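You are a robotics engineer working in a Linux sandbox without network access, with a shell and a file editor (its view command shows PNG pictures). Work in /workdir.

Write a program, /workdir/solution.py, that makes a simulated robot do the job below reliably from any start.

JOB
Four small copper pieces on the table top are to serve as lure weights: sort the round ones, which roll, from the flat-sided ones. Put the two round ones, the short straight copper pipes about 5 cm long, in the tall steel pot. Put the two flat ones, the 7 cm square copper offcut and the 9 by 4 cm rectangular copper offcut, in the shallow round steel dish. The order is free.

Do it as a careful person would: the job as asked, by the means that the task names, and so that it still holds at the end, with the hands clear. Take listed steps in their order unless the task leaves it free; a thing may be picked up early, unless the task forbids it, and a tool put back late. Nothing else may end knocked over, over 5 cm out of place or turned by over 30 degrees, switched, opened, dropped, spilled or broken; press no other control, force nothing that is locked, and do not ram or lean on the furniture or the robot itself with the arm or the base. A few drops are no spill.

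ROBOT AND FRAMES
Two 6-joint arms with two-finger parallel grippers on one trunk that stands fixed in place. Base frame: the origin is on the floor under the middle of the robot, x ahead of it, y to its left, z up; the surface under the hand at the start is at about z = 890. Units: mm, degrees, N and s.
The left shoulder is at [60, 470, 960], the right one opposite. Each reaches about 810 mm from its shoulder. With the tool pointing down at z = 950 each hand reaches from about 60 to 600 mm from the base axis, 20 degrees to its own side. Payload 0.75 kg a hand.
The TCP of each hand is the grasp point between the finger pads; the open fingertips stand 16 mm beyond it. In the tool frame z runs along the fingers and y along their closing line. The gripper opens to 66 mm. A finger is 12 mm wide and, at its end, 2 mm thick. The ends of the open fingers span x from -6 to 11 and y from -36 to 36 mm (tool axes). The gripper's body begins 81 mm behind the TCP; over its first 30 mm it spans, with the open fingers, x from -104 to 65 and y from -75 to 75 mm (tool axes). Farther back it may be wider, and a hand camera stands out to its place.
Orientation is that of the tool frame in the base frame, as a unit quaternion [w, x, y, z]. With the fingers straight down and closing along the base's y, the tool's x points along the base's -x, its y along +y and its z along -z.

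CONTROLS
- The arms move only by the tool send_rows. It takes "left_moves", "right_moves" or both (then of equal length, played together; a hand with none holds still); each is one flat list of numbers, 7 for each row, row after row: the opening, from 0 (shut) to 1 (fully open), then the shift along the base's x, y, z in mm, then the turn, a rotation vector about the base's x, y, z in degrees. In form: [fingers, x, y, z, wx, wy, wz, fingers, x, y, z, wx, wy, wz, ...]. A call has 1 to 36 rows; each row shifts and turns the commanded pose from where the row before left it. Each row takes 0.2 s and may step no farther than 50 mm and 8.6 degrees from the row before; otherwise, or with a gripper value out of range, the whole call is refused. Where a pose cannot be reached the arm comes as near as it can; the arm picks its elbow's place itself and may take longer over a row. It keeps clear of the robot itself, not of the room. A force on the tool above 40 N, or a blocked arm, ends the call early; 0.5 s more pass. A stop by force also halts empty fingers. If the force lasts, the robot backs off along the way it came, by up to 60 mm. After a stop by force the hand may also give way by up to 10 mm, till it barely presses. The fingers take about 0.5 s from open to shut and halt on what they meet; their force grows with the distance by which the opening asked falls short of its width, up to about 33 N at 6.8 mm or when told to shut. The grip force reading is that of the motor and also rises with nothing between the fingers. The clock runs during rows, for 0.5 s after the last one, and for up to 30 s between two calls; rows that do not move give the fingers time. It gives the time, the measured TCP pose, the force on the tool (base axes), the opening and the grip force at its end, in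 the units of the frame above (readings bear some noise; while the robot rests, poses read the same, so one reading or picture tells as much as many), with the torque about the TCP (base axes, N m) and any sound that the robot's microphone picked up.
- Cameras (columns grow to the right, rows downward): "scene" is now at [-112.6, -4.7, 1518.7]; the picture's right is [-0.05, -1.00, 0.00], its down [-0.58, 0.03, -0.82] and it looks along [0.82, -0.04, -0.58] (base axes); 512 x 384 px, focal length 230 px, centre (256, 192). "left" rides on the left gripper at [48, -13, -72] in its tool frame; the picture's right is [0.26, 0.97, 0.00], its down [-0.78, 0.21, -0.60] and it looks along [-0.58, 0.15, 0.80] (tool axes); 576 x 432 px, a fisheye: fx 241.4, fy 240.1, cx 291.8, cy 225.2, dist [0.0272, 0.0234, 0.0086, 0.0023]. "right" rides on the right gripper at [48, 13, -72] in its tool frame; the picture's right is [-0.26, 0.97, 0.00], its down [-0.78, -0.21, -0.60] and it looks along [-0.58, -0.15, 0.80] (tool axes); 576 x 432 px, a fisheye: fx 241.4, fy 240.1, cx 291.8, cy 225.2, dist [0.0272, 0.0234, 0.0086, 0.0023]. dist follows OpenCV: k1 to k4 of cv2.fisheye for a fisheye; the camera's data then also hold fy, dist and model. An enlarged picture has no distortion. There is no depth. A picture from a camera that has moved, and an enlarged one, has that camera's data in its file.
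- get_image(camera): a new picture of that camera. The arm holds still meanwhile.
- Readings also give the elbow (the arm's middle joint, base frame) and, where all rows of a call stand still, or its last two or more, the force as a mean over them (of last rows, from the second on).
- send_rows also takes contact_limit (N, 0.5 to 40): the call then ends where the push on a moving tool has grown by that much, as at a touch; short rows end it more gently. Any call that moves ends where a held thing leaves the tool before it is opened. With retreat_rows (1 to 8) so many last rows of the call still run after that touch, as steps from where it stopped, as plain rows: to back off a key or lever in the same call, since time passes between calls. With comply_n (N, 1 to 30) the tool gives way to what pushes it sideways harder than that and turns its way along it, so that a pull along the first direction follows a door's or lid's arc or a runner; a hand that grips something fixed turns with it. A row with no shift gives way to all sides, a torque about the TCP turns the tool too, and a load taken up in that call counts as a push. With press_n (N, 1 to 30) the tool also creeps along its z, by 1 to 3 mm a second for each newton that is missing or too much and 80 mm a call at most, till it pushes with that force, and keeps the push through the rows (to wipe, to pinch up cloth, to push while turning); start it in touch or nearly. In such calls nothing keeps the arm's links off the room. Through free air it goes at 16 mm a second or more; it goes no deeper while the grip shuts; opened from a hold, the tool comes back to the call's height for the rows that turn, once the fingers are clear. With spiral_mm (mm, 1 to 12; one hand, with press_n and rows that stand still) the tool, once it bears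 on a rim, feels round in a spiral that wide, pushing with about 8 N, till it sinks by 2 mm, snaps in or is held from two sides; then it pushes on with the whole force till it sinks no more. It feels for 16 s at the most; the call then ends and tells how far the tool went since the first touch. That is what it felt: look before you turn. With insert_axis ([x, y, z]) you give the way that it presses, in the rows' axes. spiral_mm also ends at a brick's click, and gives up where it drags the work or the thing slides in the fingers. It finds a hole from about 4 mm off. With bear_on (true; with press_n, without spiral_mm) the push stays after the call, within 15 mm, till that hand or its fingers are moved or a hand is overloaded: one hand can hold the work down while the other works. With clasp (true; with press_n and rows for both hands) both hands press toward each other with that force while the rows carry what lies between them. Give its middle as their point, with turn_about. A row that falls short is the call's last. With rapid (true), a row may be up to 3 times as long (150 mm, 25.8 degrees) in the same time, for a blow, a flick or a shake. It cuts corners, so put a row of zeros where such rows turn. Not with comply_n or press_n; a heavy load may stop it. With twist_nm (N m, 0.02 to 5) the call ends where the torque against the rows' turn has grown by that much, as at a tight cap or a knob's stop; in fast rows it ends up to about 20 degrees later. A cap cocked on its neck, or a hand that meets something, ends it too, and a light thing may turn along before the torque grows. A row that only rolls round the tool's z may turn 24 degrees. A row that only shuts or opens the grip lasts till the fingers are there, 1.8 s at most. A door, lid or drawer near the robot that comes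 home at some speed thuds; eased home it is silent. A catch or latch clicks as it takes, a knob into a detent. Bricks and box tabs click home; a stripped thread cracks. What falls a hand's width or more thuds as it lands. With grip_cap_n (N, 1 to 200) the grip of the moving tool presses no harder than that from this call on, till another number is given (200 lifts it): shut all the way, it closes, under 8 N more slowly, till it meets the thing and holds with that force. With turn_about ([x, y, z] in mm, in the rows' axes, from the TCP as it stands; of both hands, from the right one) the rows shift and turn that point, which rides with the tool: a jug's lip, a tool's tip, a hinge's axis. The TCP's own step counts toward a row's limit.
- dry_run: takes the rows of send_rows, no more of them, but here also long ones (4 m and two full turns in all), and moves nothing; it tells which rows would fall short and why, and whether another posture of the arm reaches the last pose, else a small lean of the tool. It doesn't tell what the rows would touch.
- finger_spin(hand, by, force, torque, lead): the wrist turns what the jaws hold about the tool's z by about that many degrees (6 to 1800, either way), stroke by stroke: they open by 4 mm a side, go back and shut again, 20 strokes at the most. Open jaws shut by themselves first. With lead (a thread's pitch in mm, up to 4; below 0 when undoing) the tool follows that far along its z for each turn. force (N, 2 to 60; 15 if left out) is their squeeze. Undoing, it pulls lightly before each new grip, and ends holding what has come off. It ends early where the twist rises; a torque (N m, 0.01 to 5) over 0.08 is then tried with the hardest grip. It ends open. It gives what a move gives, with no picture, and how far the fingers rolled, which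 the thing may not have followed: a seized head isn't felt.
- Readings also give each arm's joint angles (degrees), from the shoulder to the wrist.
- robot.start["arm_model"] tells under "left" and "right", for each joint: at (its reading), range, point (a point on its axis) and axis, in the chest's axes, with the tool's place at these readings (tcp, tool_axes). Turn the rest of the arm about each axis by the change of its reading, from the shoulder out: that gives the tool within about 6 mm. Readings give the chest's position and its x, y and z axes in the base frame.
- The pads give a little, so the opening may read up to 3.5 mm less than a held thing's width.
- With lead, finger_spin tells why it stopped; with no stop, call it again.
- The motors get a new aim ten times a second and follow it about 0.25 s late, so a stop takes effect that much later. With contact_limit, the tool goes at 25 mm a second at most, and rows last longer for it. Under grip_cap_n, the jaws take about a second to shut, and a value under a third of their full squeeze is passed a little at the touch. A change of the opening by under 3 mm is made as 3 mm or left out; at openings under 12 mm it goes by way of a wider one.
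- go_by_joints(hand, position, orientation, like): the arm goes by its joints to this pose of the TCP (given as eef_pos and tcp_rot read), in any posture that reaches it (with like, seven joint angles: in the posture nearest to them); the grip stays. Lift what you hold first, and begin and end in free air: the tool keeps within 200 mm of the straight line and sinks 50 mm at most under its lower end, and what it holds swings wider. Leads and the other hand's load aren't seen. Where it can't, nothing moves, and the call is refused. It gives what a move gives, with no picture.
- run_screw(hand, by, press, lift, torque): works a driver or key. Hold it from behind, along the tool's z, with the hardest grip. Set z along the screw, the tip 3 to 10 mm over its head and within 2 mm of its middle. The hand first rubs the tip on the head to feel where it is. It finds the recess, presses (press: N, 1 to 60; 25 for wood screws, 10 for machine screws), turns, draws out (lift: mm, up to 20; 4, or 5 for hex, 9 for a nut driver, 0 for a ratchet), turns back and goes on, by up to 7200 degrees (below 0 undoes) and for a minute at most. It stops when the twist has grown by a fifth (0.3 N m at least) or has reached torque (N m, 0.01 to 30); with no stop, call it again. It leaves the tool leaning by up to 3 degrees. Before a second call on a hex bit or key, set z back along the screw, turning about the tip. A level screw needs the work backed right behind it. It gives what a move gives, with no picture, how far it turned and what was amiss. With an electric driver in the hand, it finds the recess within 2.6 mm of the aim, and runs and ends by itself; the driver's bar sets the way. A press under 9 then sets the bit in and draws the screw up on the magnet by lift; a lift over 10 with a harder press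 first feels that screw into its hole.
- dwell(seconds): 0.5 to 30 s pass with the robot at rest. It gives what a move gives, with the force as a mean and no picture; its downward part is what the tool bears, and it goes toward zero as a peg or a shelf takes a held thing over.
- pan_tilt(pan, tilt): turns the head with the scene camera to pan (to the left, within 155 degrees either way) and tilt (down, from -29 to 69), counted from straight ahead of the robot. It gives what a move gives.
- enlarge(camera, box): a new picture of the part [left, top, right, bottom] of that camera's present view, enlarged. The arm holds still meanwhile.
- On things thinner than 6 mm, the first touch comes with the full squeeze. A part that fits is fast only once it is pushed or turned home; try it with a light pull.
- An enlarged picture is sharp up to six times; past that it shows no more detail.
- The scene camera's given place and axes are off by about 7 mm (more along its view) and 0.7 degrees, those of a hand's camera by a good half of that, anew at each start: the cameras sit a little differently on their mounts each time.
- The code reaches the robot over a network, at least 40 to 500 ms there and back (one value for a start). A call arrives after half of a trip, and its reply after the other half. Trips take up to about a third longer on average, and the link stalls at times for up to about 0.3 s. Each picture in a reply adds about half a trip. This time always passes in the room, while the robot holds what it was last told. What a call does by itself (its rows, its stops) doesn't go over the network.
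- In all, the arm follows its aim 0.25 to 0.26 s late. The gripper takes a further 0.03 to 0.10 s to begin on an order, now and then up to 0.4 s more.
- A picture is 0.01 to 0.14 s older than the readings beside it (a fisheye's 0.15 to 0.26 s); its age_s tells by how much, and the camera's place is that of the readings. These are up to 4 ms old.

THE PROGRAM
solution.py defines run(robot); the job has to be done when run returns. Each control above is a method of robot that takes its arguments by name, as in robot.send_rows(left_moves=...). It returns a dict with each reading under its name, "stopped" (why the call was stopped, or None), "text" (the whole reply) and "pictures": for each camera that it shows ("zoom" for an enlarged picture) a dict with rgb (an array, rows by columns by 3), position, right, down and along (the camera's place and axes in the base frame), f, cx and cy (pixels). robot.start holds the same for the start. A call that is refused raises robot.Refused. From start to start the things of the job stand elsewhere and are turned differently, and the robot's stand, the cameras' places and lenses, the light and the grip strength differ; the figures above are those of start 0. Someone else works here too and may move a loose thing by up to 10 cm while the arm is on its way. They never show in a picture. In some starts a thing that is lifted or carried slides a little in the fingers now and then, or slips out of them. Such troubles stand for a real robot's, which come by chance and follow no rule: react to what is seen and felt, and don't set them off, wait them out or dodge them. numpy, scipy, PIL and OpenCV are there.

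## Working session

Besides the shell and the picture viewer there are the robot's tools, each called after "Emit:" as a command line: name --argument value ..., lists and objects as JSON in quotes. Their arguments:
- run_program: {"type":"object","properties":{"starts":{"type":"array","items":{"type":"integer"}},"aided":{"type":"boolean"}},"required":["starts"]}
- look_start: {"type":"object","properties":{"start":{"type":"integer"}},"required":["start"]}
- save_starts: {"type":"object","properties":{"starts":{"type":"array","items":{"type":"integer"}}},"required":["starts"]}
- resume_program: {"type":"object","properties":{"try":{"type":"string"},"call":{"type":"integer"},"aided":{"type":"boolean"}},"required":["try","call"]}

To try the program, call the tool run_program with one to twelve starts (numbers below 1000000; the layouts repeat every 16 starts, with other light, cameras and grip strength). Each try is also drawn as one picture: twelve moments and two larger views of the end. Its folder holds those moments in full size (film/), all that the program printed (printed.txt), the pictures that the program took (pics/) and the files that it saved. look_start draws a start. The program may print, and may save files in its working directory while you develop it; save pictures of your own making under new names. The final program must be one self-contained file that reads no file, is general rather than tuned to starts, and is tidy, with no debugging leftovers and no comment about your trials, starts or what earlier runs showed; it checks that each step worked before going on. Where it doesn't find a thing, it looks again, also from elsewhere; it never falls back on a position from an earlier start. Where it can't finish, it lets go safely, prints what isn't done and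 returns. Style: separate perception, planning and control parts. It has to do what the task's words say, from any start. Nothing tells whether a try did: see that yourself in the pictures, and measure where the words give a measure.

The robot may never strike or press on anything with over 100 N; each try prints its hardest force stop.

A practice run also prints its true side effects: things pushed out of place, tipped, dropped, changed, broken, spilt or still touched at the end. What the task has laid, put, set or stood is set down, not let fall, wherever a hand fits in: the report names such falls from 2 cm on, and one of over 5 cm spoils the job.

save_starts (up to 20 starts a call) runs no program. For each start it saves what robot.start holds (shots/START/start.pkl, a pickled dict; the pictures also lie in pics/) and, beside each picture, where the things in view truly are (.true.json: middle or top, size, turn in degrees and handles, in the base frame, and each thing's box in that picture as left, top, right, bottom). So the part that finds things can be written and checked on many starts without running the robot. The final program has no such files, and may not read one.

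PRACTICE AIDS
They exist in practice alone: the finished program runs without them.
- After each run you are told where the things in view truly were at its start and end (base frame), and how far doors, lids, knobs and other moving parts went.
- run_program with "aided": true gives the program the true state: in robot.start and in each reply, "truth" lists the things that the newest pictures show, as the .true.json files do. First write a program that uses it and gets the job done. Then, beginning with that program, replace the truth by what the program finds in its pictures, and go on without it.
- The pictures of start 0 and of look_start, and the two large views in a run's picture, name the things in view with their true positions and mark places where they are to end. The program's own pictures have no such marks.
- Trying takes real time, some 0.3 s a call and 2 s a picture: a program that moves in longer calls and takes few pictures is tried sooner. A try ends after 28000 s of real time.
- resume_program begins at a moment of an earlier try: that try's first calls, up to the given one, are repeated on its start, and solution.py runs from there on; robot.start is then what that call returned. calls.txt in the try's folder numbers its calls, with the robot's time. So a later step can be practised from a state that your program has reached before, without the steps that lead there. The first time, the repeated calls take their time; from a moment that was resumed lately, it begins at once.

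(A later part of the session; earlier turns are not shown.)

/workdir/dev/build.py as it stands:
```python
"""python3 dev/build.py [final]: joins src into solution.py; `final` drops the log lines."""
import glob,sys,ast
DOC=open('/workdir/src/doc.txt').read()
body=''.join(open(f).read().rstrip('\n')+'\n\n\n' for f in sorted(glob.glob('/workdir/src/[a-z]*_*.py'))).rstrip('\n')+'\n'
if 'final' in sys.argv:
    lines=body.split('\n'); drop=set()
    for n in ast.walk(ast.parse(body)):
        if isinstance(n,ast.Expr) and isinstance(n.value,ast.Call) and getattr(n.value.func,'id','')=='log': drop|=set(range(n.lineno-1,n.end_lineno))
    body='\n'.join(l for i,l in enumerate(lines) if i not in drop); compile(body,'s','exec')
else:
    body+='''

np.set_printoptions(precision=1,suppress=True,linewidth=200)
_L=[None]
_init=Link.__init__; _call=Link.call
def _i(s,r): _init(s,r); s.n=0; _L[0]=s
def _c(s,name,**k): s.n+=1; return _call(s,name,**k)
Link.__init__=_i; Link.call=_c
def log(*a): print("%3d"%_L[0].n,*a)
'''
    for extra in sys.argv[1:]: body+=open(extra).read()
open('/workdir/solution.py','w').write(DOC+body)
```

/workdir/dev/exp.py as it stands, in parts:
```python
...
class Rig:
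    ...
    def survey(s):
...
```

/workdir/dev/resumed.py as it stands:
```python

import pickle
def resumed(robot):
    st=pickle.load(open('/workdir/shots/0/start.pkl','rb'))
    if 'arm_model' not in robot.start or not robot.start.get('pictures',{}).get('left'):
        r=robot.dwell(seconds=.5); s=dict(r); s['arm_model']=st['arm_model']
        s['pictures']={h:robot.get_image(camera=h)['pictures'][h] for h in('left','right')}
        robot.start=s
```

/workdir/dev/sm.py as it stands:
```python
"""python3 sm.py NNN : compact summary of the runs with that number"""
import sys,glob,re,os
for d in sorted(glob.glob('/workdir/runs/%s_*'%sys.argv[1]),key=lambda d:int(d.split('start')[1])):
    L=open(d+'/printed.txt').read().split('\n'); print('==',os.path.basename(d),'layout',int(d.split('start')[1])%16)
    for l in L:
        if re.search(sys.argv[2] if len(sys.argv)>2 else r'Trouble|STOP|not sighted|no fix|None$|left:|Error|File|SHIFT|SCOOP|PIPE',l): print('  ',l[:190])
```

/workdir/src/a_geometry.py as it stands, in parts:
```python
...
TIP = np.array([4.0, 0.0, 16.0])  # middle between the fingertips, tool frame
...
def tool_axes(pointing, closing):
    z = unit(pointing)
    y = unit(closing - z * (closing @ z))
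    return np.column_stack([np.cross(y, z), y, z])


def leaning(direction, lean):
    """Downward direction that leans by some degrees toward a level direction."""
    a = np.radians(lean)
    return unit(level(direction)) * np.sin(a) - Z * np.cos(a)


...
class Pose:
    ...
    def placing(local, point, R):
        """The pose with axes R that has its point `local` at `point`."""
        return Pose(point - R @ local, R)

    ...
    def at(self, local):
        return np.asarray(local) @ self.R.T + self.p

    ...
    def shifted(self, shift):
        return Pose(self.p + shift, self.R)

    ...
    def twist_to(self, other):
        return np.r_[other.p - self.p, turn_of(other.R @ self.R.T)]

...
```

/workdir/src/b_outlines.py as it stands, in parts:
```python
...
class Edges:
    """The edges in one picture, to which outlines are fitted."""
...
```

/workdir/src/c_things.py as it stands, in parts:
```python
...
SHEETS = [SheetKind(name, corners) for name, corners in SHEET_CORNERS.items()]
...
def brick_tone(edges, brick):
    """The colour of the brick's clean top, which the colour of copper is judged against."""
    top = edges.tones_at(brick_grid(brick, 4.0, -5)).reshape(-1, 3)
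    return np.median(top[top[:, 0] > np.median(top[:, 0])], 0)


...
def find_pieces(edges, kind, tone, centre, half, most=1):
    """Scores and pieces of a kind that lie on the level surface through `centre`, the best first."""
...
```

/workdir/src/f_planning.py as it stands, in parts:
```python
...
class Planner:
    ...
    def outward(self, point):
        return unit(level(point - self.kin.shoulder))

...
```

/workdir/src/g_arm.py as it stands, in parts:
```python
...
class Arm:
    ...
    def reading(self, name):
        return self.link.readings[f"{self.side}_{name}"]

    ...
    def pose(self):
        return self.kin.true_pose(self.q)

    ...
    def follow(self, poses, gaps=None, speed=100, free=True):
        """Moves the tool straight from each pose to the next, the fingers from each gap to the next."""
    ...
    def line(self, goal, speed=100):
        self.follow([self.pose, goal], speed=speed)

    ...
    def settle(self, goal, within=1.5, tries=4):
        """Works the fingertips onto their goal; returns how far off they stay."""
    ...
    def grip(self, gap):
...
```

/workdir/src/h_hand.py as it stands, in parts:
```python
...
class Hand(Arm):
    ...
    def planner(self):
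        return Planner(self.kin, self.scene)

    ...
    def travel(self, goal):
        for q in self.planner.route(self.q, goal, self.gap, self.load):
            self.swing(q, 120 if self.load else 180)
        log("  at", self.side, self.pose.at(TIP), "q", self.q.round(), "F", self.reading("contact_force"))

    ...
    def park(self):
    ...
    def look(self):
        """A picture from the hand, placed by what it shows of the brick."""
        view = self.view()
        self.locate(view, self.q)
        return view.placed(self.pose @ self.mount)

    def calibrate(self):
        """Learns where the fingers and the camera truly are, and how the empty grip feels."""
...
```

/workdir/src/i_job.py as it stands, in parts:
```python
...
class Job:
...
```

Emit:
run_program --starts '[32,33,38,45]'

```text
start 32: the program ran to its end; ended at 711 s after 349 calls; force stops 0; side effects: none; picture: runs/013_start32/film.png
truly, at the start (base frame, mm): short copper pipe middle [413.0, 125.0, 930.0], turned -162.0 degrees; steel quench pot middle [614.0, -32.0, 948.0], turned -146.0 degrees; short copper pipe middle [363.0, 8.0, 930.0], turned 77.0 degrees; copper offcut middle [363.0, 18.0, 922.0], turned 167.0 degrees; dish top [430.0, -176.0, 904.0], turned -90.0 degrees; copper offcut middle [404.0, 120.0, 922.0], turned -162.0 degrees; firebrick middle [390.0, 44.0, 906.0], turned -90.0 degrees; steel parts dish middle [430.0, -176.0, 911.0], turned -90.0 degrees
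truly, at the end (base frame, mm): steel quench pot middle [614.0, -32.0, 948.0], turned -146.0 degrees; copper offcut middle [442.0, -172.0, 904.0], turned -171.0 degrees; dish top [430.0, -176.0, 904.0], turned -90.0 degrees; copper offcut middle [441.0, -176.0, 905.0], turned 121.0 degrees; wooden mallet middle [410.0, -396.0, 920.0], turned -86.0 degrees; steel parts dish middle [430.0, -176.0, 911.0], turned -90.0 degrees; first bend of the curved copper strip middle [603.0, 422.0, 890.0], turned to 0.0 degrees (shut 0.0, open 70.0); second bend of the curved copper strip middle [604.0, 377.0, 890.0], turned to 0.0 degrees (shut 0.0, open 70.0); third bend of the curved copper strip middle [608.0, 331.0, 890.0], turned to 0.0 degrees (shut 0.0, open 70.0); curved copper strip middle [614.0, 285.0, 890.0], turned -90.0 degrees; firebrick middle [390.0, 44.0, 906.0], turned -90.0 degrees; fourth bend of the curved copper strip middle [624.0, 242.0, 890.0], turned to 0.0 degrees (shut 0.0, open 70.0)
truly, parts that move: first bend of the curved copper strip turns from 0 (shut) to 70 (open) degrees: 0 at the start, 0 to 0 on the way, 0 at the end; second bend of the curved copper strip turns from 0 (shut) to 70 (open) degrees: 0 at the start, 0 to 0 on the way, 0 at the end; third bend of the curved copper strip turns from 0 (shut) to 70 (open) degrees: 0 at the start, 0 to 0 on the way, 0 at the end; fourth bend of the curved copper strip turns from 0 (shut) to 70 (open) degrees: 0 at the start, 0 to 0 on the way, 0 at the end; sixth bend of the curved copper strip turns from 0 (shut) to 70 (open) degrees: 0 at the start, 0 to 0 on the way, 0 at the end; fifth bend of the curved copper strip turns from 0 (shut) to 70 (open) degrees: 0 at the start, 0 to 0 on the way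, 0 at the end; twelfth bend of the large copper sheet turns from 0 (shut) to 45 (open) degrees: -0 at the start, -0 to -0 on the way, -0 at the end
7, -13.2, 9.5]
291   pressed [ 1.5  0.4 -1.3] F [13.3, -11.9, 8.9]
293   at left [ 296.4  400.7 1122.4] q [-17. -20.  96.   0. 101. -20.] F [10.8, -4.5, 7.5]
298   sheet square offcut 1.47 [345.3 124.1 923. ] 161
298 survey brick [386.6  44.5 922. ] -90.1 pot [ 609.3  -32.1 1005. ] dish [ 426.2 -175.9  932. ] []
298 SHIFT 1 left square offcut [345.3 124.1 923. ] -> [341.7 124.6 923. ] 161
299   at left [348.3 124.1 966.5] q [-51.  19.  79.  -0.  79.  -3.] F [-9.7, 13.0, -2.7]
300   fix [-0.1 -0.3 -0.1] [ 0.1 -0.1 -0.1]
300   sight 1.31 [0.1 0.3 0. ] 0.0
304   reach miss 1.0 [-0.4 -0.7 -0.5] F [-0.7, 0.8, 3.0]
305   pressed [ 2.4  0.  -0. ] F [9.5, -9.3, 11.2]
307   at left [ 296.   400.3 1122.8] q [-17. -21.  96.   0. 101. -19.] F [10.7, -4.2, 6.7]
312   sheet square offcut 1.46 [345.5 123.6 923. ] 161
312 survey brick [386.7  44.5 922. ] -90.0 pot [ 609.3  -32.2 1005. ] dish [ 426.2 -175.9  932. ] []
312 SHIFT 1 left square offcut [345.5 123.6 923. ] -> [341.7 124.6 923. ] 161
313   at left [348.1 123.5 967.2] q [-51.  19.  79.   0.  79.  -3.] F [-9.9, 14.1, -3.7]
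314   fix [0.1 0.2 0.1] [ 0.  -0.   0.1]
314   sight 1.33 [0.1 0.1 0. ] 0.0
319   reach miss 1.2 [1.1 0.5 0.2] F [-2.9, 3.2, 1.4]
320   pressed [ 4.4 -1.3 -0. ] F [12.8, -11.2, 8.6]
321   pressed [ 3.1 -1.1 -0.6] F [13.4, -12.7, 9.7]
323   at left [ 296.5  398.1 1121.3] q [-17. -21.  96.   0. 101. -20.] F [8.4, -3.7, 4.7]
328   sheet square offcut 1.47 [344.9 123.6 923. ] 161
328 survey brick [386.9  44.5 922. ] -90.1 pot [ 609.3  -32.2 1005. ] dish [ 426.2 -175.9  932. ] []
328 SCOOP square offcut [-79.  -42.1   1. ]
329   at right [313.4  97.7 983.8] q [ 76.  26.  87. -77.  35.   5.] F [-1.5, -4.1, 2.9]
330   fix [-0.1  0.2 -0.4] [-0.1 -0.   0. ]
330   sight 1.46 [-0.2 -0.6  0. ] 0.0
331   at right [309.3  95.  992.5] q [ 77.  26.  87. -77.  37.   6.] F [2.8, 3.1, -6.9]
333   fix [-0.4  0.3 -0.1] [-0.  -0.1  0. ]
337   reach miss 0.9 [ 0.2 -0.1 -0.9] F [0.1, 4.7, -6.9]
339   fix [ 0.5 -0.1  0.2] [ 0.1  0.  -0. ]
339   reach miss 1.2 [ 0.9 -0.5  0.6] F [-6.6, -18.6, 2.1]
340   load 0.0 27.0 22.6
341   load 0.0 26.2 22.6
342   at right [ 423.8 -182.  1018.6] q [ 47.  -4. 115. -43.  32. -30.] F [10.2, 13.5, 0.4]
342   load 0.0 26.1 22.6
343   rim dish [0.4 1.4 0. ]
344   stand [-1.4 -1.6  0.4] F [0.4, 1.3, 6.5]
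344   load 0.0 26.6 22.6
345   laid [-1.9 -0.6 -1.6] F [-12.7, -9.4, -3.2]
347   at right [ 299.1 -398.1 1120.5] q [ 18. -16.  93.  -3. 105.  20.] F [11.5, 4.8, 6.7]
left: 0 [] troubles 0

start 33: the program ran to its end; ended at 528 s after 254 calls; force stops 0; side effects: none; picture: runs/013_start33/film.png
truly, at the start (base frame, mm): short copper pipe middle [356.0, 114.0, 930.0], turned -132.0 degrees; steel quench pot middle [581.0, 5.0, 948.0], turned -93.0 degrees; short copper pipe middle [354.0, 9.0, 930.0], turned -111.0 degrees; copper offcut middle [352.0, -1.0, 922.0], turned -21.0 degrees; dish top [415.0, -130.0, 904.0], turned -90.0 degrees; copper offcut middle [351.0, 105.0, 922.0], turned -132.0 degrees; wooden mallet middle [395.0, -350.0, 920.0], turned -86.0 degrees; firebrick middle [375.0, 90.0, 906.0], turned -90.0 degrees; red igniter button middle [653.0, -602.0, 1233.0], slid to -0.0 (shut 0.0, open 4.0); propane torch middle [655.0, -607.0, 1071.0], turned -160.0 degrees; steel parts dish middle [415.0, -130.0, 911.0], turned -90.0 degrees; torch gas valve middle [679.0, -675.0, 1181.0], turned to 0.0 degrees (shut 0.0, open 180.0)
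truly, at the end (base frame, mm): steel quench pot middle [581.0, 5.0, 948.0], turned -93.0 degrees; copper offcut middle [429.0, -126.0, 905.0], turned -5.0 degrees; dish top [415.0, -130.0, 904.0], turned -90.0 degrees; copper offcut middle [438.0, -121.0, 904.0], turned -131.0 degrees; wooden mallet middle [395.0, -350.0, 920.0], turned -86.0 degrees; steel parts dish middle [415.0, -130.0, 911.0], turned -90.0 degrees; first bend of the curved copper strip middle [553.0, 422.0, 890.0], turned to 0.0 degrees (shut 0.0, open 70.0); second bend of the curved copper strip middle [554.0, 377.0, 890.0], turned to 0.0 degrees (shut 0.0, open 70.0); third bend of the curved copper strip middle [558.0, 331.0, 890.0], turned to 0.0 degrees (shut 0.0, open 70.0); curved copper strip middle [564.0, 286.0, 890.0], turned -90.0 degrees; firebrick middle [375.0, 90.0, 906.0], turned -90.0 degrees; fourth bend of the curved copper strip middle [574.0, 242.0, 890.0], turned to 0.0 degrees (shut 0.0, open 70.0); red igniter button middle [653.0, -602.0, 1233.0], slid to -0.0 (shut 0.0, open 4.0); fifth bend of the curved copper strip middle [586.0, 198.0, 890.0], turned to 0.0 degrees (shut 0.0, open 70.0)
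truly, parts that move: red igniter button slides from 0 (shut) to 4 (open) mm: -0 at the start, -0 to -0 on the way, -0 at the end; torch gas valve turns from 0 (shut) to 180 (open) degrees: 0 at the start, 0 to 0 on the way, 0 at the end; first bend of the curved copper strip turns from 0 (shut) to 70 (open) degrees: 0 at the start, 0 to 0 on the way, 0 at the end; second bend of the curved copper strip turns from 0 (shut) to 70 (open) degrees: 0 at the start, 0 to 0 on the way, 0 at the end; third bend of the curved copper strip turns from 0 (shut) to 70 (open) degrees: 0 at the start, 0 to 0 on the way, 0 at the end; fourth bend of the curved copper strip turns from 0 (shut) to 70 (open) degrees: 0 at the start, 0 to 0 on the way, 0 at the end; fifth bend of the curved copper strip turns from 0 (shut) to 70 (open) degrees: 0 at the start, 0 to 0 on the way, 0 at the end; sixth bend of the curved copper strip turns from 0 (shut) to 70 (open) degrees: 0 at the start, 0 to 0 on the way, 0 at the end
  -7.6 1005. ] dish [ 423.2 -140.6  932. ] []
200 SHIFT 1 left rectangular offcut [353.2 -10.7 923. ] -> [346.   -9.4 923. ] -21
201   at left [352.7 -10.7 962.3] q [-59.  31.  62.   1.  76.  88.] F [-8.6, 15.7, -1.3]
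202   fix [0.2 0.3 0.4] [-0.1  0.2 -0. ]
202   sight 1.40 [0.5 0.2 0. ] 0.0
203   at left [359.5 -11.4 975.6] q [-59.  31.  61.   2.  76.  88.] F [4.9, -8.6, -4.5]
208   reach miss 1.2 [-0.8  0.5  0.7] F [1.8, -4.9, -7.9]
209   pressed [ 3.5 -0.4 -0. ] F [12.6, -15.7, 6.1]
210   pressed [ 0.7  0.6 -1.7] F [11.3, -14.6, 3.9]
212   at left [ 296.9  399.7 1126.2] q [-17. -19.  94.   3. 108. -18.] F [12.1, -5.0, 7.3]
217   sheet rectangular offcut 1.46 [352.5 -10.9 923. ] -21
217 survey brick [386.2  80.1 922. ] -90.7 pot [ 590.4   -7.6 1005. ] dish [ 423.2 -140.6  932. ] []
217 SHIFT 1 left rectangular offcut [352.5 -10.9 923. ] -> [346.   -9.4 923. ] -21
218   at left [354.3 -10.9 962.5] q [-59.  32.  61.   1.  77.  89.] F [-10.2, 20.1, -5.0]
219   fix [-0.  -0.1  0.6] [-0.3  0.2 -0.1]
219   sight 1.39 [0.6 0.3 0. ] 0.0
220   at left [356.2 -10.4 972.8] q [-59.  30.  62.   3.  76.  88.] F [10.3, -16.3, -0.3]
226   reach miss 3.8 [ 1.6 -2.4  2.4] F [-7.4, 14.0, -0.6]
227   pressed [ 5.  -0.7 -0. ] F [12.3, -17.0, 7.9]
228   pressed [ 0.8  1.4 -1.2] F [12.1, -17.4, 7.5]
230   at left [ 296.9  398.  1126.8] q [-18. -19.  94.   4. 108. -18.] F [10.6, -4.9, 8.4]
235   sheet rectangular offcut 1.46 [351.5 -10.8 923. ] -21
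235 survey brick [386.2  80.1 922. ] -90.8 pot [ 590.4   -7.6 1005. ] dish [ 423.1 -140.6  932. ] []
235 SCOOP rectangular offcut [ 91.4 -33.5   1. ]
236   at right [313.3  -9.2 984.8] q [ 85.  30.  82. -69.  74.  15.] F [-1.2, -16.6, 0.7]
237   fix [-0.2  0.3 -0.6] [-0.1 -0.1  0.1]
237   sight 1.40 [-0.3 -0.2  0. ] -0.0
238   at right [ 309.2  -10.2 1000.2] q [ 86.  28.  81. -69.  76.  16.] F [2.4, 1.7, -6.7]
240   fix [-0.2  0.2  0.3] [ 0.1  0.1 -0. ]
241   reach miss 1.2 [ 0.9 -0.7  0.2] F [-0.4, -16.7, 0.9]
243   fix [-0.1  0.5  0.1] [-0.  0.  0.]
244   reach miss 0.3 [-0.2  0.2 -0. ] F [-0.7, -8.8, 1.2]
245   load 0.0 30.5 25.4
246   load 0.0 30.2 25.4
247   at right [ 419.2 -142.6 1008.5] q [ 55.   1. 110. -44.  33. -30.] F [6.4, 13.7, 0.5]
247   load 0.0 30.1 25.4
248   rim dish [1.4 0.2 0. ]
249   stand [-1.2 -1.4  0.3] F [-0.2, 1.9, 5.7]
249   load 0.0 30.3 25.4
250   laid [-0.3 -1.3  0.1] F [-10.8, -11.3, -2.1]
252   at right [ 296.8 -399.7 1120.5] q [ 22. -19.  96.  -4. 104.  19.] F [10.6, 4.4, 5.8]
left: 0 [] troubles 2

start 38: the program ran to its end; ended at 734 s after 328 calls; force stops 0; side effects: none; picture: runs/013_start38/film.png
truly, at the start (base frame, mm): short copper pipe middle [300.0, 78.0, 930.0], turned -149.0 degrees; steel quench pot middle [505.0, 8.0, 948.0], turned 153.0 degrees; short copper pipe middle [284.0, -32.0, 930.0], turned -162.0 degrees; copper offcut middle [275.0, -37.0, 922.0], turned -72.0 degrees; dish top [349.0, -180.0, 904.0], turned -90.0 degrees; copper offcut middle [293.0, 71.0, 922.0], turned -149.0 degrees; steel parts dish middle [349.0, -180.0, 911.0], turned -90.0 degrees; firebrick middle [309.0, 40.0, 906.0], turned -90.0 degrees; first bend of the curved copper strip middle [553.0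, 372.0, 890.0], turned to 0.0 degrees (shut 0.0, open 70.0); second bend of the curved copper strip middle [554.0, 327.0, 890.0], turned to 0.0 degrees (shut 0.0, open 70.0); third bend of the curved copper strip middle [558.0, 281.0, 890.0], turned to 0.0 degrees (shut 0.0, open 70.0)
truly, at the end (base frame, mm): steel quench pot middle [505.0, 8.0, 948.0], turned 153.0 degrees; copper offcut middle [279.0, -3.0, 922.0], turned -53.0 degrees; dish top [350.0, -182.0, 904.0], turned -87.0 degrees; copper offcut middle [361.0, -180.0, 904.0], turned 145.0 degrees; wooden mallet middle [329.0, -400.0, 920.0], turned -86.0 degrees; steel parts dish middle [350.0, -182.0, 911.0], turned -87.0 degrees; first bend of the curved copper strip middle [553.0, 372.0, 890.0], turned to 0.0 degrees (shut 0.0, open 70.0); second bend of the curved copper strip middle [554.0, 327.0, 890.0], turned to 0.0 degrees (shut 0.0, open 70.0); third bend of the curved copper strip middle [558.0, 281.0, 890.0], turned to 0.0 degrees (shut 0.0, open 70.0); curved copper strip middle [564.0, 236.0, 890.0], turned -90.0 degrees; fourth bend of the curved copper strip middle [574.0, 192.0, 890.0], turned to 0.0 degrees (shut 0.0, open 70.0); firebrick middle [309.0, 40.0, 906.0], turned -90.0 degrees; red igniter button middle [653.0, -652.0, 1233.0], slid to -0.0 (shut 0.0, open 4.0); fifth bend of the curved copper strip middle [586.0, 148.0, 890.0], turned to 0.0 degrees (shut 0.0, open 70.0)
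truly, parts that move: first bend of the curved copper strip turns from 0 (shut) to 70 (open) degrees: 0 at the start, 0 to 0 on the way, 0 at the end; second bend of the curved copper strip turns from 0 (shut) to 70 (open) degrees: 0 at the start, 0 to 0 on the way, 0 at the end; third bend of the curved copper strip turns from 0 (shut) to 70 (open) degrees: 0 at the start, 0 to 0 on the way, 0 at the end; fourth bend of the curved copper strip turns from 0 (shut) to 70 (open) degrees: 0 at the start, 0 to 0 on the way, 0 at the end; fifth bend of the curved copper strip turns from 0 (shut) to 70 (open) degrees: 0 at the start, 0 to 0 on the way, 0 at the end; sixth bend of the curved copper strip turns from 0 (shut) to 70 (open) degrees: 0 at the start, 0 to 0 on the way, 0 at the end; red igniter button slides from 0 (shut) to 4 (open) mm: -0 at the start, -0 to -0 on the way, -0 at the end
] q [65. 38. 48. -5. 94.  1.] F [-11.4, -25.8, -6.8]
275   fix [ 0.2  0.2 -0.3] [ 0.  -0.1 -0. ]
275   sight 1.37 [ 0.5 -0.3  0. ] 0.0
278   reach miss 1.2 [-1.1  0.1  0.5] F [-10.9, -22.8, -5.3]
279   pressed [ 6.1 -0.7 -0. ] F [12.0, 20.9, 9.0]
280   pressed [-0.3  0.3 -2.3] F [11.9, 21.4, 8.9]
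282   at right [ 297.3 -399.7 1123.3] q [ 18. -18.  94.  -5. 103.  18.] F [12.0, 4.5, 6.6]
287   sheet rectangular offcut 1.46 [276.2   2.9 923. ] -52
287 survey brick [300.1  45.1 922. ] -89.7 pot [ 492.4   13.3 1005. ] dish [ 341.6 -176.3  932. ] []
287 SHIFT 1 right rectangular offcut [276.2   2.9 923. ] -> [255.3   4.8 923. ] -52
288   at right [277.6   3.5 962.9] q [66. 38. 49. -5. 94.  1.] F [-9.7, -24.2, -5.9]
289   fix [0.3 0.1 0.7] [ 0.1 -0.1  0. ]
289   sight 1.37 [0.1 0.  0. ] 0.0
292   reach miss 1.2 [-0.4 -0.7 -1. ] F [-8.3, -17.7, -2.3]
293   pressed [ 4.7  0.3 -0. ] F [11.5, 20.5, 8.0]
294   pressed [ 1.7  0.2 -1.5] F [10.0, 20.6, 6.4]
296   at right [ 297.5 -399.8 1125.2] q [ 18. -18.  94.  -5. 104.  18.] F [12.0, 5.0, 7.4]
301   sheet rectangular offcut 1.47 [272.5   3.8 923. ] -52
301 survey brick [300.   45.1 922. ] -89.7 pot [ 492.4   13.2 1005. ] dish [ 341.7 -176.3  932. ] []
301 SHIFT 1 right rectangular offcut [272.5   3.8 923. ] -> [255.3   4.8 923. ] -52
302   at right [274.2   4.6 963.2] q [66. 38. 50. -5. 93.  1.] F [-11.2, -24.6, -6.2]
303   fix [-0.  -0.1 -0. ] [ 0.  0. -0.]
303   sight 1.39 [0.5 0.  0. ] 0.0
304   at right [277.1   3.4 976. ] q [66. 38. 47. -5. 95.  1.] F [-1.7, -2.5, -8.4]
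307   reach miss 1.3 [ 0.9 -1.  -0.2] F [-10.9, -23.6, -5.2]
308   pressed [ 8.2 -0.6 -0. ] F [11.9, 21.2, 9.8]
309   pressed [-0.8  0.6 -1.6] F [11.0, 18.2, 7.1]
311   at right [ 297.5 -398.7 1124.6] q [ 18. -18.  94.  -6. 103.  19.] F [11.9, 4.4, 7.5]
316   sheet rectangular offcut 1.46 [269.9   4.8 923. ] -52
316 survey brick [300.   45.1 922. ] -89.7 pot [ 492.4   13.3 1005. ] dish [ 341.6 -176.3  932. ] []
316 SHIFT 1 left rectangular offcut [269.9   4.8 923. ] -> [255.3   4.8 923. ] -52
317   at left [271.2   4.5 963.8] q [-65.  37.  51.   0.  94.   0.] F [-11.2, 24.9, -7.0]
318   fix [ 0.2 -0.3  0.8] [-0.1  0.1  0.1]
318   sight 1.38 [0.3 0.2 0. ] 0.0
322   reach miss 1.5 [ 0.3 -1.1  0.9] F [0.1, -0.6, 2.6]
323   pressed [ 7.2  1.8 -0. ] F [13.2, -20.3, 8.4]
324   pressed [ 0.1 -0.2 -0.8] F [11.9, -17.2, 8.1]
326   at left [ 298.3  400.3 1125. ] q [-17. -16.  91.   1. 105. -17.] F [13.2, -4.6, 8.3]
left: 0 ['rectangular offcut'] troubles 2

start 45: the program ran to its end; ended at 335 s after 177 calls; force stops 0; side effects: none; picture: runs/013_start45/film.png
truly, at the start (base frame, mm): short copper pipe middle [413.0, 87.0, 930.0], turned -41.0 degrees; steel quench pot middle [594.0, 13.0, 948.0], turned 179.0 degrees; short copper pipe middle [433.0, -17.0, 930.0], turned 119.0 degrees; copper offcut middle [426.0, -9.0, 922.0], turned -151.0 degrees; dish top [480.0, -145.0, 904.0], turned -90.0 degrees; copper offcut middle [422.0, 83.0, 922.0], turned -41.0 degrees; wooden mallet middle [460.0, -365.0, 920.0], turned -86.0 degrees
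truly, at the end (base frame, mm): steel quench pot middle [594.0, 13.0, 948.0], turned 179.0 degrees; copper offcut middle [493.0, -140.0, 907.0], turned -151.0 degrees; dish top [480.0, -145.0, 904.0], turned -90.0 degrees; copper offcut middle [494.0, -146.0, 904.0], turned 1.0 degrees; wooden mallet middle [460.0, -365.0, 920.0], turned -86.0 degrees; steel parts dish middle [480.0, -145.0, 911.0], turned -90.0 degrees; firebrick middle [440.0, 75.0, 906.0], turned -90.0 degrees; first bend of the curved copper strip middle [653.0, 372.0, 890.0], turned to 0.0 degrees (shut 0.0, open 70.0); second bend of the curved copper strip middle [654.0, 327.0, 890.0], turned to 0.0 degrees (shut 0.0, open 70.0)
truly, parts that move: first bend of the curved copper strip turns from 0 (shut) to 70 (open) degrees: 0 at the start, 0 to 0 on the way, 0 at the end; second bend of the curved copper strip turns from 0 (shut) to 70 (open) degrees: 0 at the start, 0 to 0 on the way, 0 at the end; third bend of the curved copper strip turns from 0 (shut) to 70 (open) degrees: 0 at the start, 0 to 0 on the way, 0 at the end; sixth bend of the curved copper strip turns from 0 (shut) to 70 (open) degrees: 0 at the start, 0 to 0 on the way, 0 at the end; fifth bend of the curved copper strip turns from 0 (shut) to 70 (open) degrees: 0 at the start, 0 to 0 on the way, 0 at the end; fourth bend of the curved copper strip turns from 0 (shut) to 70 (open) degrees: 0 at the start, 0 to 0 on the way, 0 at the end
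t 1.45 [-0.6 -0.6  0. ] -0.0
117   at right [355.5  49.4 992.3] q [ 80.  42.  60. -66.  76.  10.] F [1.6, 2.0, -8.3]
119   fix [0.2 0.3 0.4] [-0.1 -0.  -0.1]
120   reach miss 0.1 [ 0.   0.1 -0.1] F [-4.2, -21.4, 1.4]
122   fix [ 0.1  0.4 -0.5] [-0.1 -0.  -0.1]
125   reach miss 1.4 [ 0.3 -0.8 -1.1] F [2.9, 11.7, -5.2]
126   load 0.0 31.8 25.4
127   load 0.0 31.4 25.4
130   at right [ 488.3 -148.4 1000.9] q [ 47.   9. 101. -43.  32. -27.] F [1.8, 0.8, 6.2]
130   load 0.0 31.8 25.4
131   rim dish [ 2.2 -0.4  0. ]
132   stand [-1.5  0.5  1.2] F [0.2, 2.1, 7.3]
132   load 0.0 31.8 25.4
133   laid [-0.2 -0.7  0.4] F [-14.1, -11.2, -2.1]
135   at right [ 295.2 -398.  1124.4] q [ 21. -20.  95.  -2. 104.  24.] F [11.0, 4.6, 6.6]
140   sheet rectangular offcut 1.43 [435.5 -17.7 923. ] -151
140 survey brick [447.1  69.5 922. ] -90.0 pot [ 599.2    7.1 1005. ] dish [ 486.8 -150.9  932. ] []
140 SHIFT 1 right rectangular offcut [435.5 -17.7 923. ] -> [408.1 -20.5 923. ] -151
141   at right [437.1 -18.3 961. ] q [ 51.  40.  46.   1.  80. -86.] F [-16.6, -20.2, -5.0]
142   fix [0.6 0.  1.3] [-0.   0.4  0.4]
142   sight 1.13 [ 0.7 -0.3  0. ] 0.0
143   at right [441.  -17.9 974. ] q [ 52.  39.  47.  -1.  78. -85.] F [20.2, 24.9, 5.5]
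148   reach miss 0.9 [-0.4  0.8  0.2] F [-1.4, -2.1, 4.1]
149   pressed [ 7.3 -1.   0. ] F [16.5, 16.4, 8.3]
150   pressed [1.5 0.  0.5] F [15.1, 15.7, 8.0]
152   at right [ 295.5 -398.5 1126.7] q [ 20. -19.  94.  -2. 106.  23.] F [10.6, 5.7, 6.0]
157   sheet rectangular offcut 1.46 [411.1 -20.5 923. ] -151
157 survey brick [447.   69.5 922. ] -90.1 pot [ 599.2    7.1 1005. ] dish [ 486.5 -150.9  932. ] []
157 SCOOP rectangular offcut [ 90.  -35.8   1. ]
158   at right [366.3 -31.6 985.6] q [ 74.  18. 102. -77.  50.  19.] F [0.1, -1.0, 4.3]
159   fix [-0.6 -1.1 -1.4] [-0.1  0.  -0.2]
159   sight 1.45 [-0.2 -0.4  0. ] 0.0
161   fix [-0.1  0.1 -0.7] [0.1 0.  0. ]
165   reach miss 1.8 [ 0.5 -1.6 -0.4] F [5.1, 14.5, -4.8]
167   fix [-0.2  0.4  0.2] [ 0.1 -0.1 -0.1]
167   reach miss 1.0 [ 0.3  0.5 -0.7] F [-6.4, -13.4, 2.7]
168   load 0.0 31.4 25.4
169   load 0.0 31.8 25.4
170   at right [ 484.6 -154.4 1006. ] q [ 47.   8. 102. -42.  32. -29.] F [10.3, 13.0, -1.9]
170   load 0.0 31.4 25.4
171   rim dish [0.2 4.8 0. ]
172   stand [-1.6 -1.6  1.7] F [1.5, 1.1, 6.3]
172   load 0.0 31.4 25.4
173   laid [-1.2  0.3 -0.1] F [-10.5, -8.8, -0.9]
175   at right [ 297.  -399.  1124.3] q [ 20. -19.  95.  -2. 105.  23.] F [10.4, 4.0, 7.6]
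left: 0 [] troubles 3
```

```bash
cd /workdir && python3 dev/sm.py 013 | cut -c1-150
```

```text
== 013_start32 layout 0
     7 PIPE right None
    36 PIPE left None
    68 SHIFT 1 left rectangular offcut [362.2  18.  923. ] -> [347.8  14.8 923. ] 167
    83 SHIFT 1 left rectangular offcut [361.1  17.6 923. ] -> [347.8  14.8 923. ] 167
   100 SHIFT 1 left rectangular offcut [359.8  17.1 923. ] -> [347.9  14.7 923. ] 167
   117 SHIFT 1 left rectangular offcut [358.9  16.6 923. ] -> [347.8  14.6 923. ] 167
   131 SHIFT 1 left rectangular offcut [357.2  16.5 923. ] -> [347.8  14.6 923. ] 167
   145 SHIFT 1 left rectangular offcut [356.5  16.1 923. ] -> [347.7  14.6 923. ] 167
   159 SHIFT 1 left rectangular offcut [355.8  15.8 923. ] -> [347.7  14.6 923. ] 167
   175 SCOOP rectangular offcut [ 29.3 -32.4   1. ]
   200 SHIFT 9 left square offcut [390.5 123.5 923. ] -> [387.2 131.6 923. ] 138
   217 SHIFT 1 left square offcut [387.3 127.8 923. ] -> [342.1 124.7 923. ] 160
   234 SHIFT 1 left square offcut [347.6 125.9 923. ] -> [342.1 124.6 923. ] 161
   250 SHIFT 1 left square offcut [346.8 125.4 923. ] -> [341.7 124.6 923. ] 161
   264 SHIFT 1 left square offcut [346.5 124.6 923. ] -> [342.1 124.6 923. ] 161
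   281 SHIFT 1 left square offcut [345.8 123.9 923. ] -> [342.  124.6 923. ] 161
   298 SHIFT 1 left square offcut [345.3 124.1 923. ] -> [341.7 124.6 923. ] 161
   312 SHIFT 1 left square offcut [345.5 123.6 923. ] -> [341.7 124.6 923. ] 161
   328 SCOOP square offcut [-79.  -42.1   1. ]
   left: 0 [] troubles 0
== 013_start33 layout 1
     7 PIPE left None
    27   rim pot None
   Trouble: the pot is not where it was
    34   rim pot None
    44 PIPE left None
    67 SHIFT 1 left square offcut [352.   93.5 923. ] -> [341.4  90.7 923. ] -133
    81 SCOOP square offcut [ -9. -45.   1.]
   106   rim dish None
   Trouble: the dish is not where it was
   113   rim dish None
   122 SHIFT 1 left rectangular offcut [358.7  -9.9 923. ] -> [346.1  -9.4 923. ] -21
   137 SHIFT 1 left rectangular offcut [357.5  -9.9 923. ] -> [346.1  -9.4 923. ] -21
   152 SHIFT 1 left rectangular offcut [355.8  -9.9 923. ] -> [346.   -9.4 923. ] -21
   166 SHIFT 1 left rectangular offcut [355.2 -10.2 923. ] -> [346.1  -9.4 923. ] -21
   183 SHIFT 1 left rectangular offcut [353.8 -10.6 923. ] -> [346.   -9.5 923. ] -21
   200 SHIFT 1 left rectangular offcut [353.2 -10.7 923. ] -> [346.   -9.4 923. ] -21
   217 SHIFT 1 left rectangular offcut [352.5 -10.9 923. ] -> [346.   -9.4 923. ] -21
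   235 SCOOP rectangular offcut [ 91.4 -33.5   1. ]
   left: 0 [] troubles 2
== 013_start38 layout 6
     7 PIPE left None
    25   rim pot None
   Trouble: the pot is not where it was
    32   rim pot None
    43 PIPE left None
    54   rim pot None
    64 SHIFT 11 left square offcut [274.1  76.5 923. ] -> [266.8  80.8 923. ] 131
    78 SHIFT 7 left square offcut [267.8  85.2 923. ] -> [281.8  95.8 923. ] 129
    92 SHIFT 1 left square offcut [282.   87.3 923. ] -> [257.8  84.7 923. ] 142
   108 SCOOP square offcut [-39.4 -39.4   1. ]
   138 SHIFT 7 right rectangular offcut [265.  -29.1 923. ] -> [282.4 -12.2 923. ] -22
   152 SHIFT 6 right rectangular offcut [274.8 -17.6 923. ] -> [282.5 -30.2 923. ] -30
   168 SHIFT 6 right rectangular offcut [283.3  -2.8 923. ] -> [282.5 -18.1 923. ] -28
   183 SHIFT 6 left rectangular offcut [284.8   5.7 923. ] -> [282.4  -6.1 923. ] -25
   197 SHIFT 6 right rectangular offcut [286.2  -2.9 923. ] -> [282.5 -18.1 923. ] -22
   213 SHIFT 5 right rectangular offcut [286.5  -4.7 923. ] -> [282.3  11.9 923. ] -29
   227 SHIFT 5 right rectangular offcut [287.5   1.  923. ] -> [291.3  12.  923. ] -25
   244 SHIFT 1 right rectangular offcut [289.8   0.1 923. ] -> [255.3   4.8 923. ] -52
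   258 SHIFT 1 right rectangular offcut [280.4   1.8 923. ] -> [255.3   4.8 923. ] -52
   Trouble: the hand does not get to its place
   273 SHIFT 1 right rectangular offcut [280.4   1.8 923. ] -> [255.3   4.8 923. ] -52
   287 SHIFT 1 right rectangular offcut [276.2   2.9 923. ] -> [255.3   4.8 923. ] -52
   301 SHIFT 1 right rectangular offcut [272.5   3.8 923. ] -> [255.3   4.8 923. ] -52
   316 SHIFT 1 left rectangular offcut [269.9   4.8 923. ] -> [255.3   4.8 923. ] -52
   left: 0 ['rectangular offcut'] troubles 2
== 013_start45 layout 13
     7 PIPE right None
    37 PIPE left None
    47   not sighted 0.65
   Trouble: the pipe is not where it was
    52 PIPE left None
    64   rim pot None
   Trouble: the pot is not where it was
    71   rim pot None
    81 SHIFT 1 left square offcut [430.7  67.6 923. ] -> [408.1  49.5 923. ] -41
    99 SCOOP square offcut [ 20.3 -42.3   1. ]
   Trouble: the hand does not get to its place
   114 SCOOP square offcut [ 20.3 -42.3   1. ]
   140 SHIFT 1 right rectangular offcut [435.5 -17.7 923. ] -> [408.1 -20.5 923. ] -151
   157 SCOOP rectangular offcut [ 90.  -35.8   1. ]
   left: 0 [] troubles 3
```

```bash
cd /workdir && sed -n '236,246p' runs/013_start38/calls.txt | tr '\n' ';'; cat > dev/x2.py <<'E'

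def run(robot):
    resumed(robot); job=Job(robot)
    for h in job.hands.values(): h.park()
    sc=job.lookout.survey(0,SHEETS[1:]); h=job.hands['right']; h.calibrate()
    sheet=sc.sheets[0]; R=[]
    def measure():
        e=Edges(h.look()); f=find_pieces(e,sheet.kind,brick_tone(e,sc.brick),sheet.pose.p-Z,(100,100))
        old=sheet.pose; sheet.pose=f[0][1].pose; return old.twist_to(sheet.pose)
    home=sc.brick.at([40,-5,1]); 
    for gap,ly,lx,depth,speed,axis in CASES:
        c=sheet.pose.p; out=h.planner.outward(c)
        Rm=tool_axes(leaning(out,ly),np.cross(Z,out)) if not lx else tool_axes(leaning(out,lx),-out)
        foot=TIP-X*5*np.clip(10*Rm[2,0],-1,1)
        start=Pose.placing(foot,c+Z*2,Rm); h.grip(66); h.travel(start.shifted(Z*50)); measure(); c=sheet.pose.p
        start=Pose.placing(foot,c+Z*2,Rm); d=axis*25*(1 if (home-c)@axis>0 else -1)
        h.grip(gap); h.line(start.shifted(Z*6),50); h.settle(start.shifted(Z*6),2,2); P=start.shifted(-Z*depth)
        h.follow([h.pose,P],speed=25,free=False); a=h.pose.at(foot); Fa=h.reading('contact_force')
        h.follow([P,P.shifted(d)],speed=speed,free=False); b=h.pose.at(foot); Fb=h.reading('contact_force')
        p=h.pose; h.follow([p,p.shifted(Z*8),start.shifted(d+Z*50)],speed=50); h.grip(66); m=measure()
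        R.append('gap %d ly %d lx %d depth %d v %d d %s | finger %s z %.1f %.1f Fz %.0f %.0f | sheet %s %.0f'%(gap,ly,lx,depth,speed,d[:2],(b-a)[:2],a[2],b[2],Fa[2],Fb[2],m[:2],m[5]))
    print('\n'.join(R))
CASES=[(0,0,0,14,30,X),(0,0,0,6,30,X),(0,0,0,24,30,X),(0,0,0,14,10,X),(0,0,0,14,100,X),(0,15,0,14,30,X),(0,30,0,14,30,X),(0,0,15,14,30,X),(0,0,30,14,30,X),(20,0,0,14,30,X),(0,0,0,14,30,Y),(0,15,0,14,30,Y)]
E
python3 dev/build.py dev/resumed.py dev/x2.py
```

```text
236 550.1 s send_rows;237 551.9 s send_rows;238 554.6 s send_rows;239 559.1 s send_rows;240 560.7 s send_rows;241 561.1 s get_image;242 561.9 s enlarge;243 562.5 s enlarge;244 563.0 s enlarge;245 568.4 s send_rows;246 568.7 s get_image;
```

Emit:
resume_program --try "013_start38" --call 239

```text
start 38: the program ran to its end; ended at 812 s after 135 calls; force stops 0; side effects: none; picture: runs/014_start38/film.png
truly, at the start (base frame, mm): short copper pipe middle [300.0, 78.0, 930.0], turned -149.0 degrees; steel quench pot middle [505.0, 8.0, 948.0], turned 153.0 degrees; short copper pipe middle [284.0, -32.0, 930.0], turned -162.0 degrees; copper offcut middle [275.0, -37.0, 922.0], turned -72.0 degrees; dish top [349.0, -180.0, 904.0], turned -90.0 degrees; copper offcut middle [293.0, 71.0, 922.0], turned -149.0 degrees; steel parts dish middle [349.0, -180.0, 911.0], turned -90.0 degrees; firebrick middle [309.0, 40.0, 906.0], turned -90.0 degrees; first bend of the curved copper strip middle [553.0, 372.0, 890.0], turned to 0.0 degrees (shut 0.0, open 70.0); second bend of the curved copper strip middle [554.0, 327.0, 890.0], turned to 0.0 degrees (shut 0.0, open 70.0); third bend of the curved copper strip middle [558.0, 281.0, 890.0], turned to 0.0 degrees (shut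 0.0, open 70.0)
truly, at the end (base frame, mm): steel quench pot middle [505.0, 8.0, 948.0], turned 153.0 degrees; copper offcut middle [311.0, 1.0, 922.0], turned -51.0 degrees; dish top [350.0, -182.0, 904.0], turned -87.0 degrees; copper offcut middle [361.0, -180.0, 904.0], turned 145.0 degrees; firebrick middle [309.0, 40.0, 906.0], turned -90.0 degrees; steel parts dish middle [350.0, -182.0, 911.0], turned -87.0 degrees; sixth bend of the curved copper strip middle [600.0, 105.0, 890.0], turned to 0.0 degrees (shut 0.0, open 70.0); fifth bend of the curved copper strip middle [586.0, 148.0, 890.0], turned to 0.0 degrees (shut 0.0, open 70.0); fourth bend of the curved copper strip middle [574.0, 192.0, 890.0], turned to 0.0 degrees (shut 0.0, open 70.0); first bend of the curved copper strip middle [553.0, 372.0, 890.0], turned to 0.0 degrees (shut 0.0, open 70.0); second bend of the curved copper strip middle [554.0, 327.0, 890.0], turned to 0.0 degrees (shut 0.0, open 70.0); third bend of the curved copper strip middle [558.0, 281.0, 890.0], turned to 0.0 degrees (shut 0.0, open 70.0); curved copper strip middle [564.0, 236.0, 890.0], turned -90.0 degrees
truly, parts that move: first bend of the curved copper strip turns from 0 (shut) to 70 (open) degrees: 0 at the start, 0 to 0 on the way, 0 at the end; second bend of the curved copper strip turns from 0 (shut) to 70 (open) degrees: 0 at the start, 0 to 0 on the way, 0 at the end; third bend of the curved copper strip turns from 0 (shut) to 70 (open) degrees: 0 at the start, 0 to 0 on the way, 0 at the end; fourth bend of the curved copper strip turns from 0 (shut) to 70 (open) degrees: 0 at the start, 0 to 0 on the way, 0 at the end; fifth bend of the curved copper strip turns from 0 (shut) to 70 (open)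 degrees: 0 at the start, 0 to 0 on the way, 0 at the end; sixth bend of the curved copper strip turns from 0 (shut) to 70 (open) degrees: 0 at the start, 0 to 0 on the way, 0 at the end
4. 28. 65. -5. 72.  1.] F [10.7, 23.3, 3.9]
 64   fix [ 0.6 -0.2  0.1] [ 0.   0.1 -0. ]
 73   fix [ 0.2 -0.2 -0.3] [-0.  0.  0.]
 74   at right [297.8  14.2 974.7] q [65. 18. 85. -5. 48.  1.] F [7.7, 20.2, 2.1]
 75   fix [-0.8 -0.5 -0.5] [-0.1 -0.   0.1]
 82   fix [ 0.8 -0.   1.1] [ 0.2 -0.2 -0.2]
 83   at right [297.6  11.8 973.1] q [ 65.  28.  65.  -4.  74. -89.] F [-8.0, -18.1, -5.4]
 84   fix [-1.2  0.2 -1. ] [ 0.1 -0.   0.1]
 92   fix [-0.4  0.1  0.8] [ 0.1 -0.1 -0. ]
 93   at right [298.7  13.1 972. ] q [ 65.  18.  86.  -5.  47. -88.] F [8.5, 19.3, 1.6]
 94   fix [ 0.1 -0.2 -0.8] [-0.1  0.   0. ]
103   fix [ 0.6 -0.  -0.3] [-0.1 -0.1 -0. ]
104   at right [295.5  13.2 971.4] q [ 66.  47.  31.  -6. 104.   1.] F [-5.7, -10.8, -2.0]
105   fix [-0.7  0.2  0.6] [ 0.   0.2 -0. ]
113   fix [ 0.3 -0.4  0.3] [ 0.  -0.3 -0.2]
114   at right [299.8  15.8 976. ] q [ 65.  45.  33.  -5. 101.   1.] F [16.1, 32.8, 7.9]
115   fix [-0.3  0.   0.5] [-0.  -0.1  0. ]
122   fix [ 0.   0.1 -0.8] [-0.1 -0.   0.1]
123   at right [301.8  16.8 976.5] q [64. 29. 64. -4. 73.  2.] F [11.9, 22.1, 4.5]
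124   fix [ 0.1 -0.1 -0.1] [-0.  0.  0.]
132   fix [-0.   0.2  0.6] [0.2 0.2 0. ]
gap 0 ly 0 lx 0 depth 14 v 30 d [25.  0.] | finger [15.7  4.7] z 923.0 923.2 Fz 19 4 | sheet [6.5 3.6] 0
gap 0 ly 0 lx 0 depth 6 v 30 d [-25.  -0.] | finger [-23.5  -0.6] z 922.5 922.4 Fz 15 4 | sheet [-4.7 -0. ] -0
gap 0 ly 0 lx 0 depth 24 v 30 d [25.  0.] | finger [13.9  6.6] z 922.7 922.5 Fz 27 12 | sheet [14.1  7.5] 1
gap 0 ly 0 lx 0 depth 14 v 10 d [-25.  -0.] | finger [-19.5  -1.3] z 922.6 922.2 Fz 21 9 | sheet [-2.6  0.1] -0
gap 0 ly 0 lx 0 depth 14 v 100 d [-25.  -0.] | finger [-21.6   0.2] z 921.6 922.5 Fz 22 9 | sheet [-5.4 -0.2] -0
gap 0 ly 15 lx 0 depth 14 v 30 d [-25.  -0.] | finger [-20.6  -1.6] z 923.1 923.3 Fz 19 6 | sheet [-4.2  0.5] -0
gap 0 ly 30 lx 0 depth 14 v 30 d [25.  0.] | finger [19.2  3.4] z 922.9 923.3 Fz 15 6 | sheet [4.7 1.2] 0
gap 0 ly 0 lx 15 depth 14 v 30 d [-25.  -0.] | finger [-19.3  -2. ] z 922.3 922.0 Fz 13 6 | sheet [-2.1  0.3] -0
gap 0 ly 0 lx 30 depth 14 v 30 d [-25.  -0.] | finger [-21.4  -2. ] z 923.2 923.4 Fz 16 4 | sheet [-3.9  0.4] -0
gap 20 ly 0 lx 0 depth 14 v 30 d [25.  0.] | finger [19.4  2.6] z 922.8 922.9 Fz 22 5 | sheet [5.3 1.2] 1
gap 0 ly 0 lx 0 depth 14 v 30 d [ -0. -25.] | finger [ -2.3 -20.7] z 922.6 923.0 Fz 23 8 | sheet [-0.  -3.4] -0
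gap 0 ly 15 lx 0 depth 14 v 30 d [ -0. -25.] | finger [ -1.1 -23.2] z 922.3 922.1 Fz 19 6 | sheet [ 0.4 -4.7] -0
```

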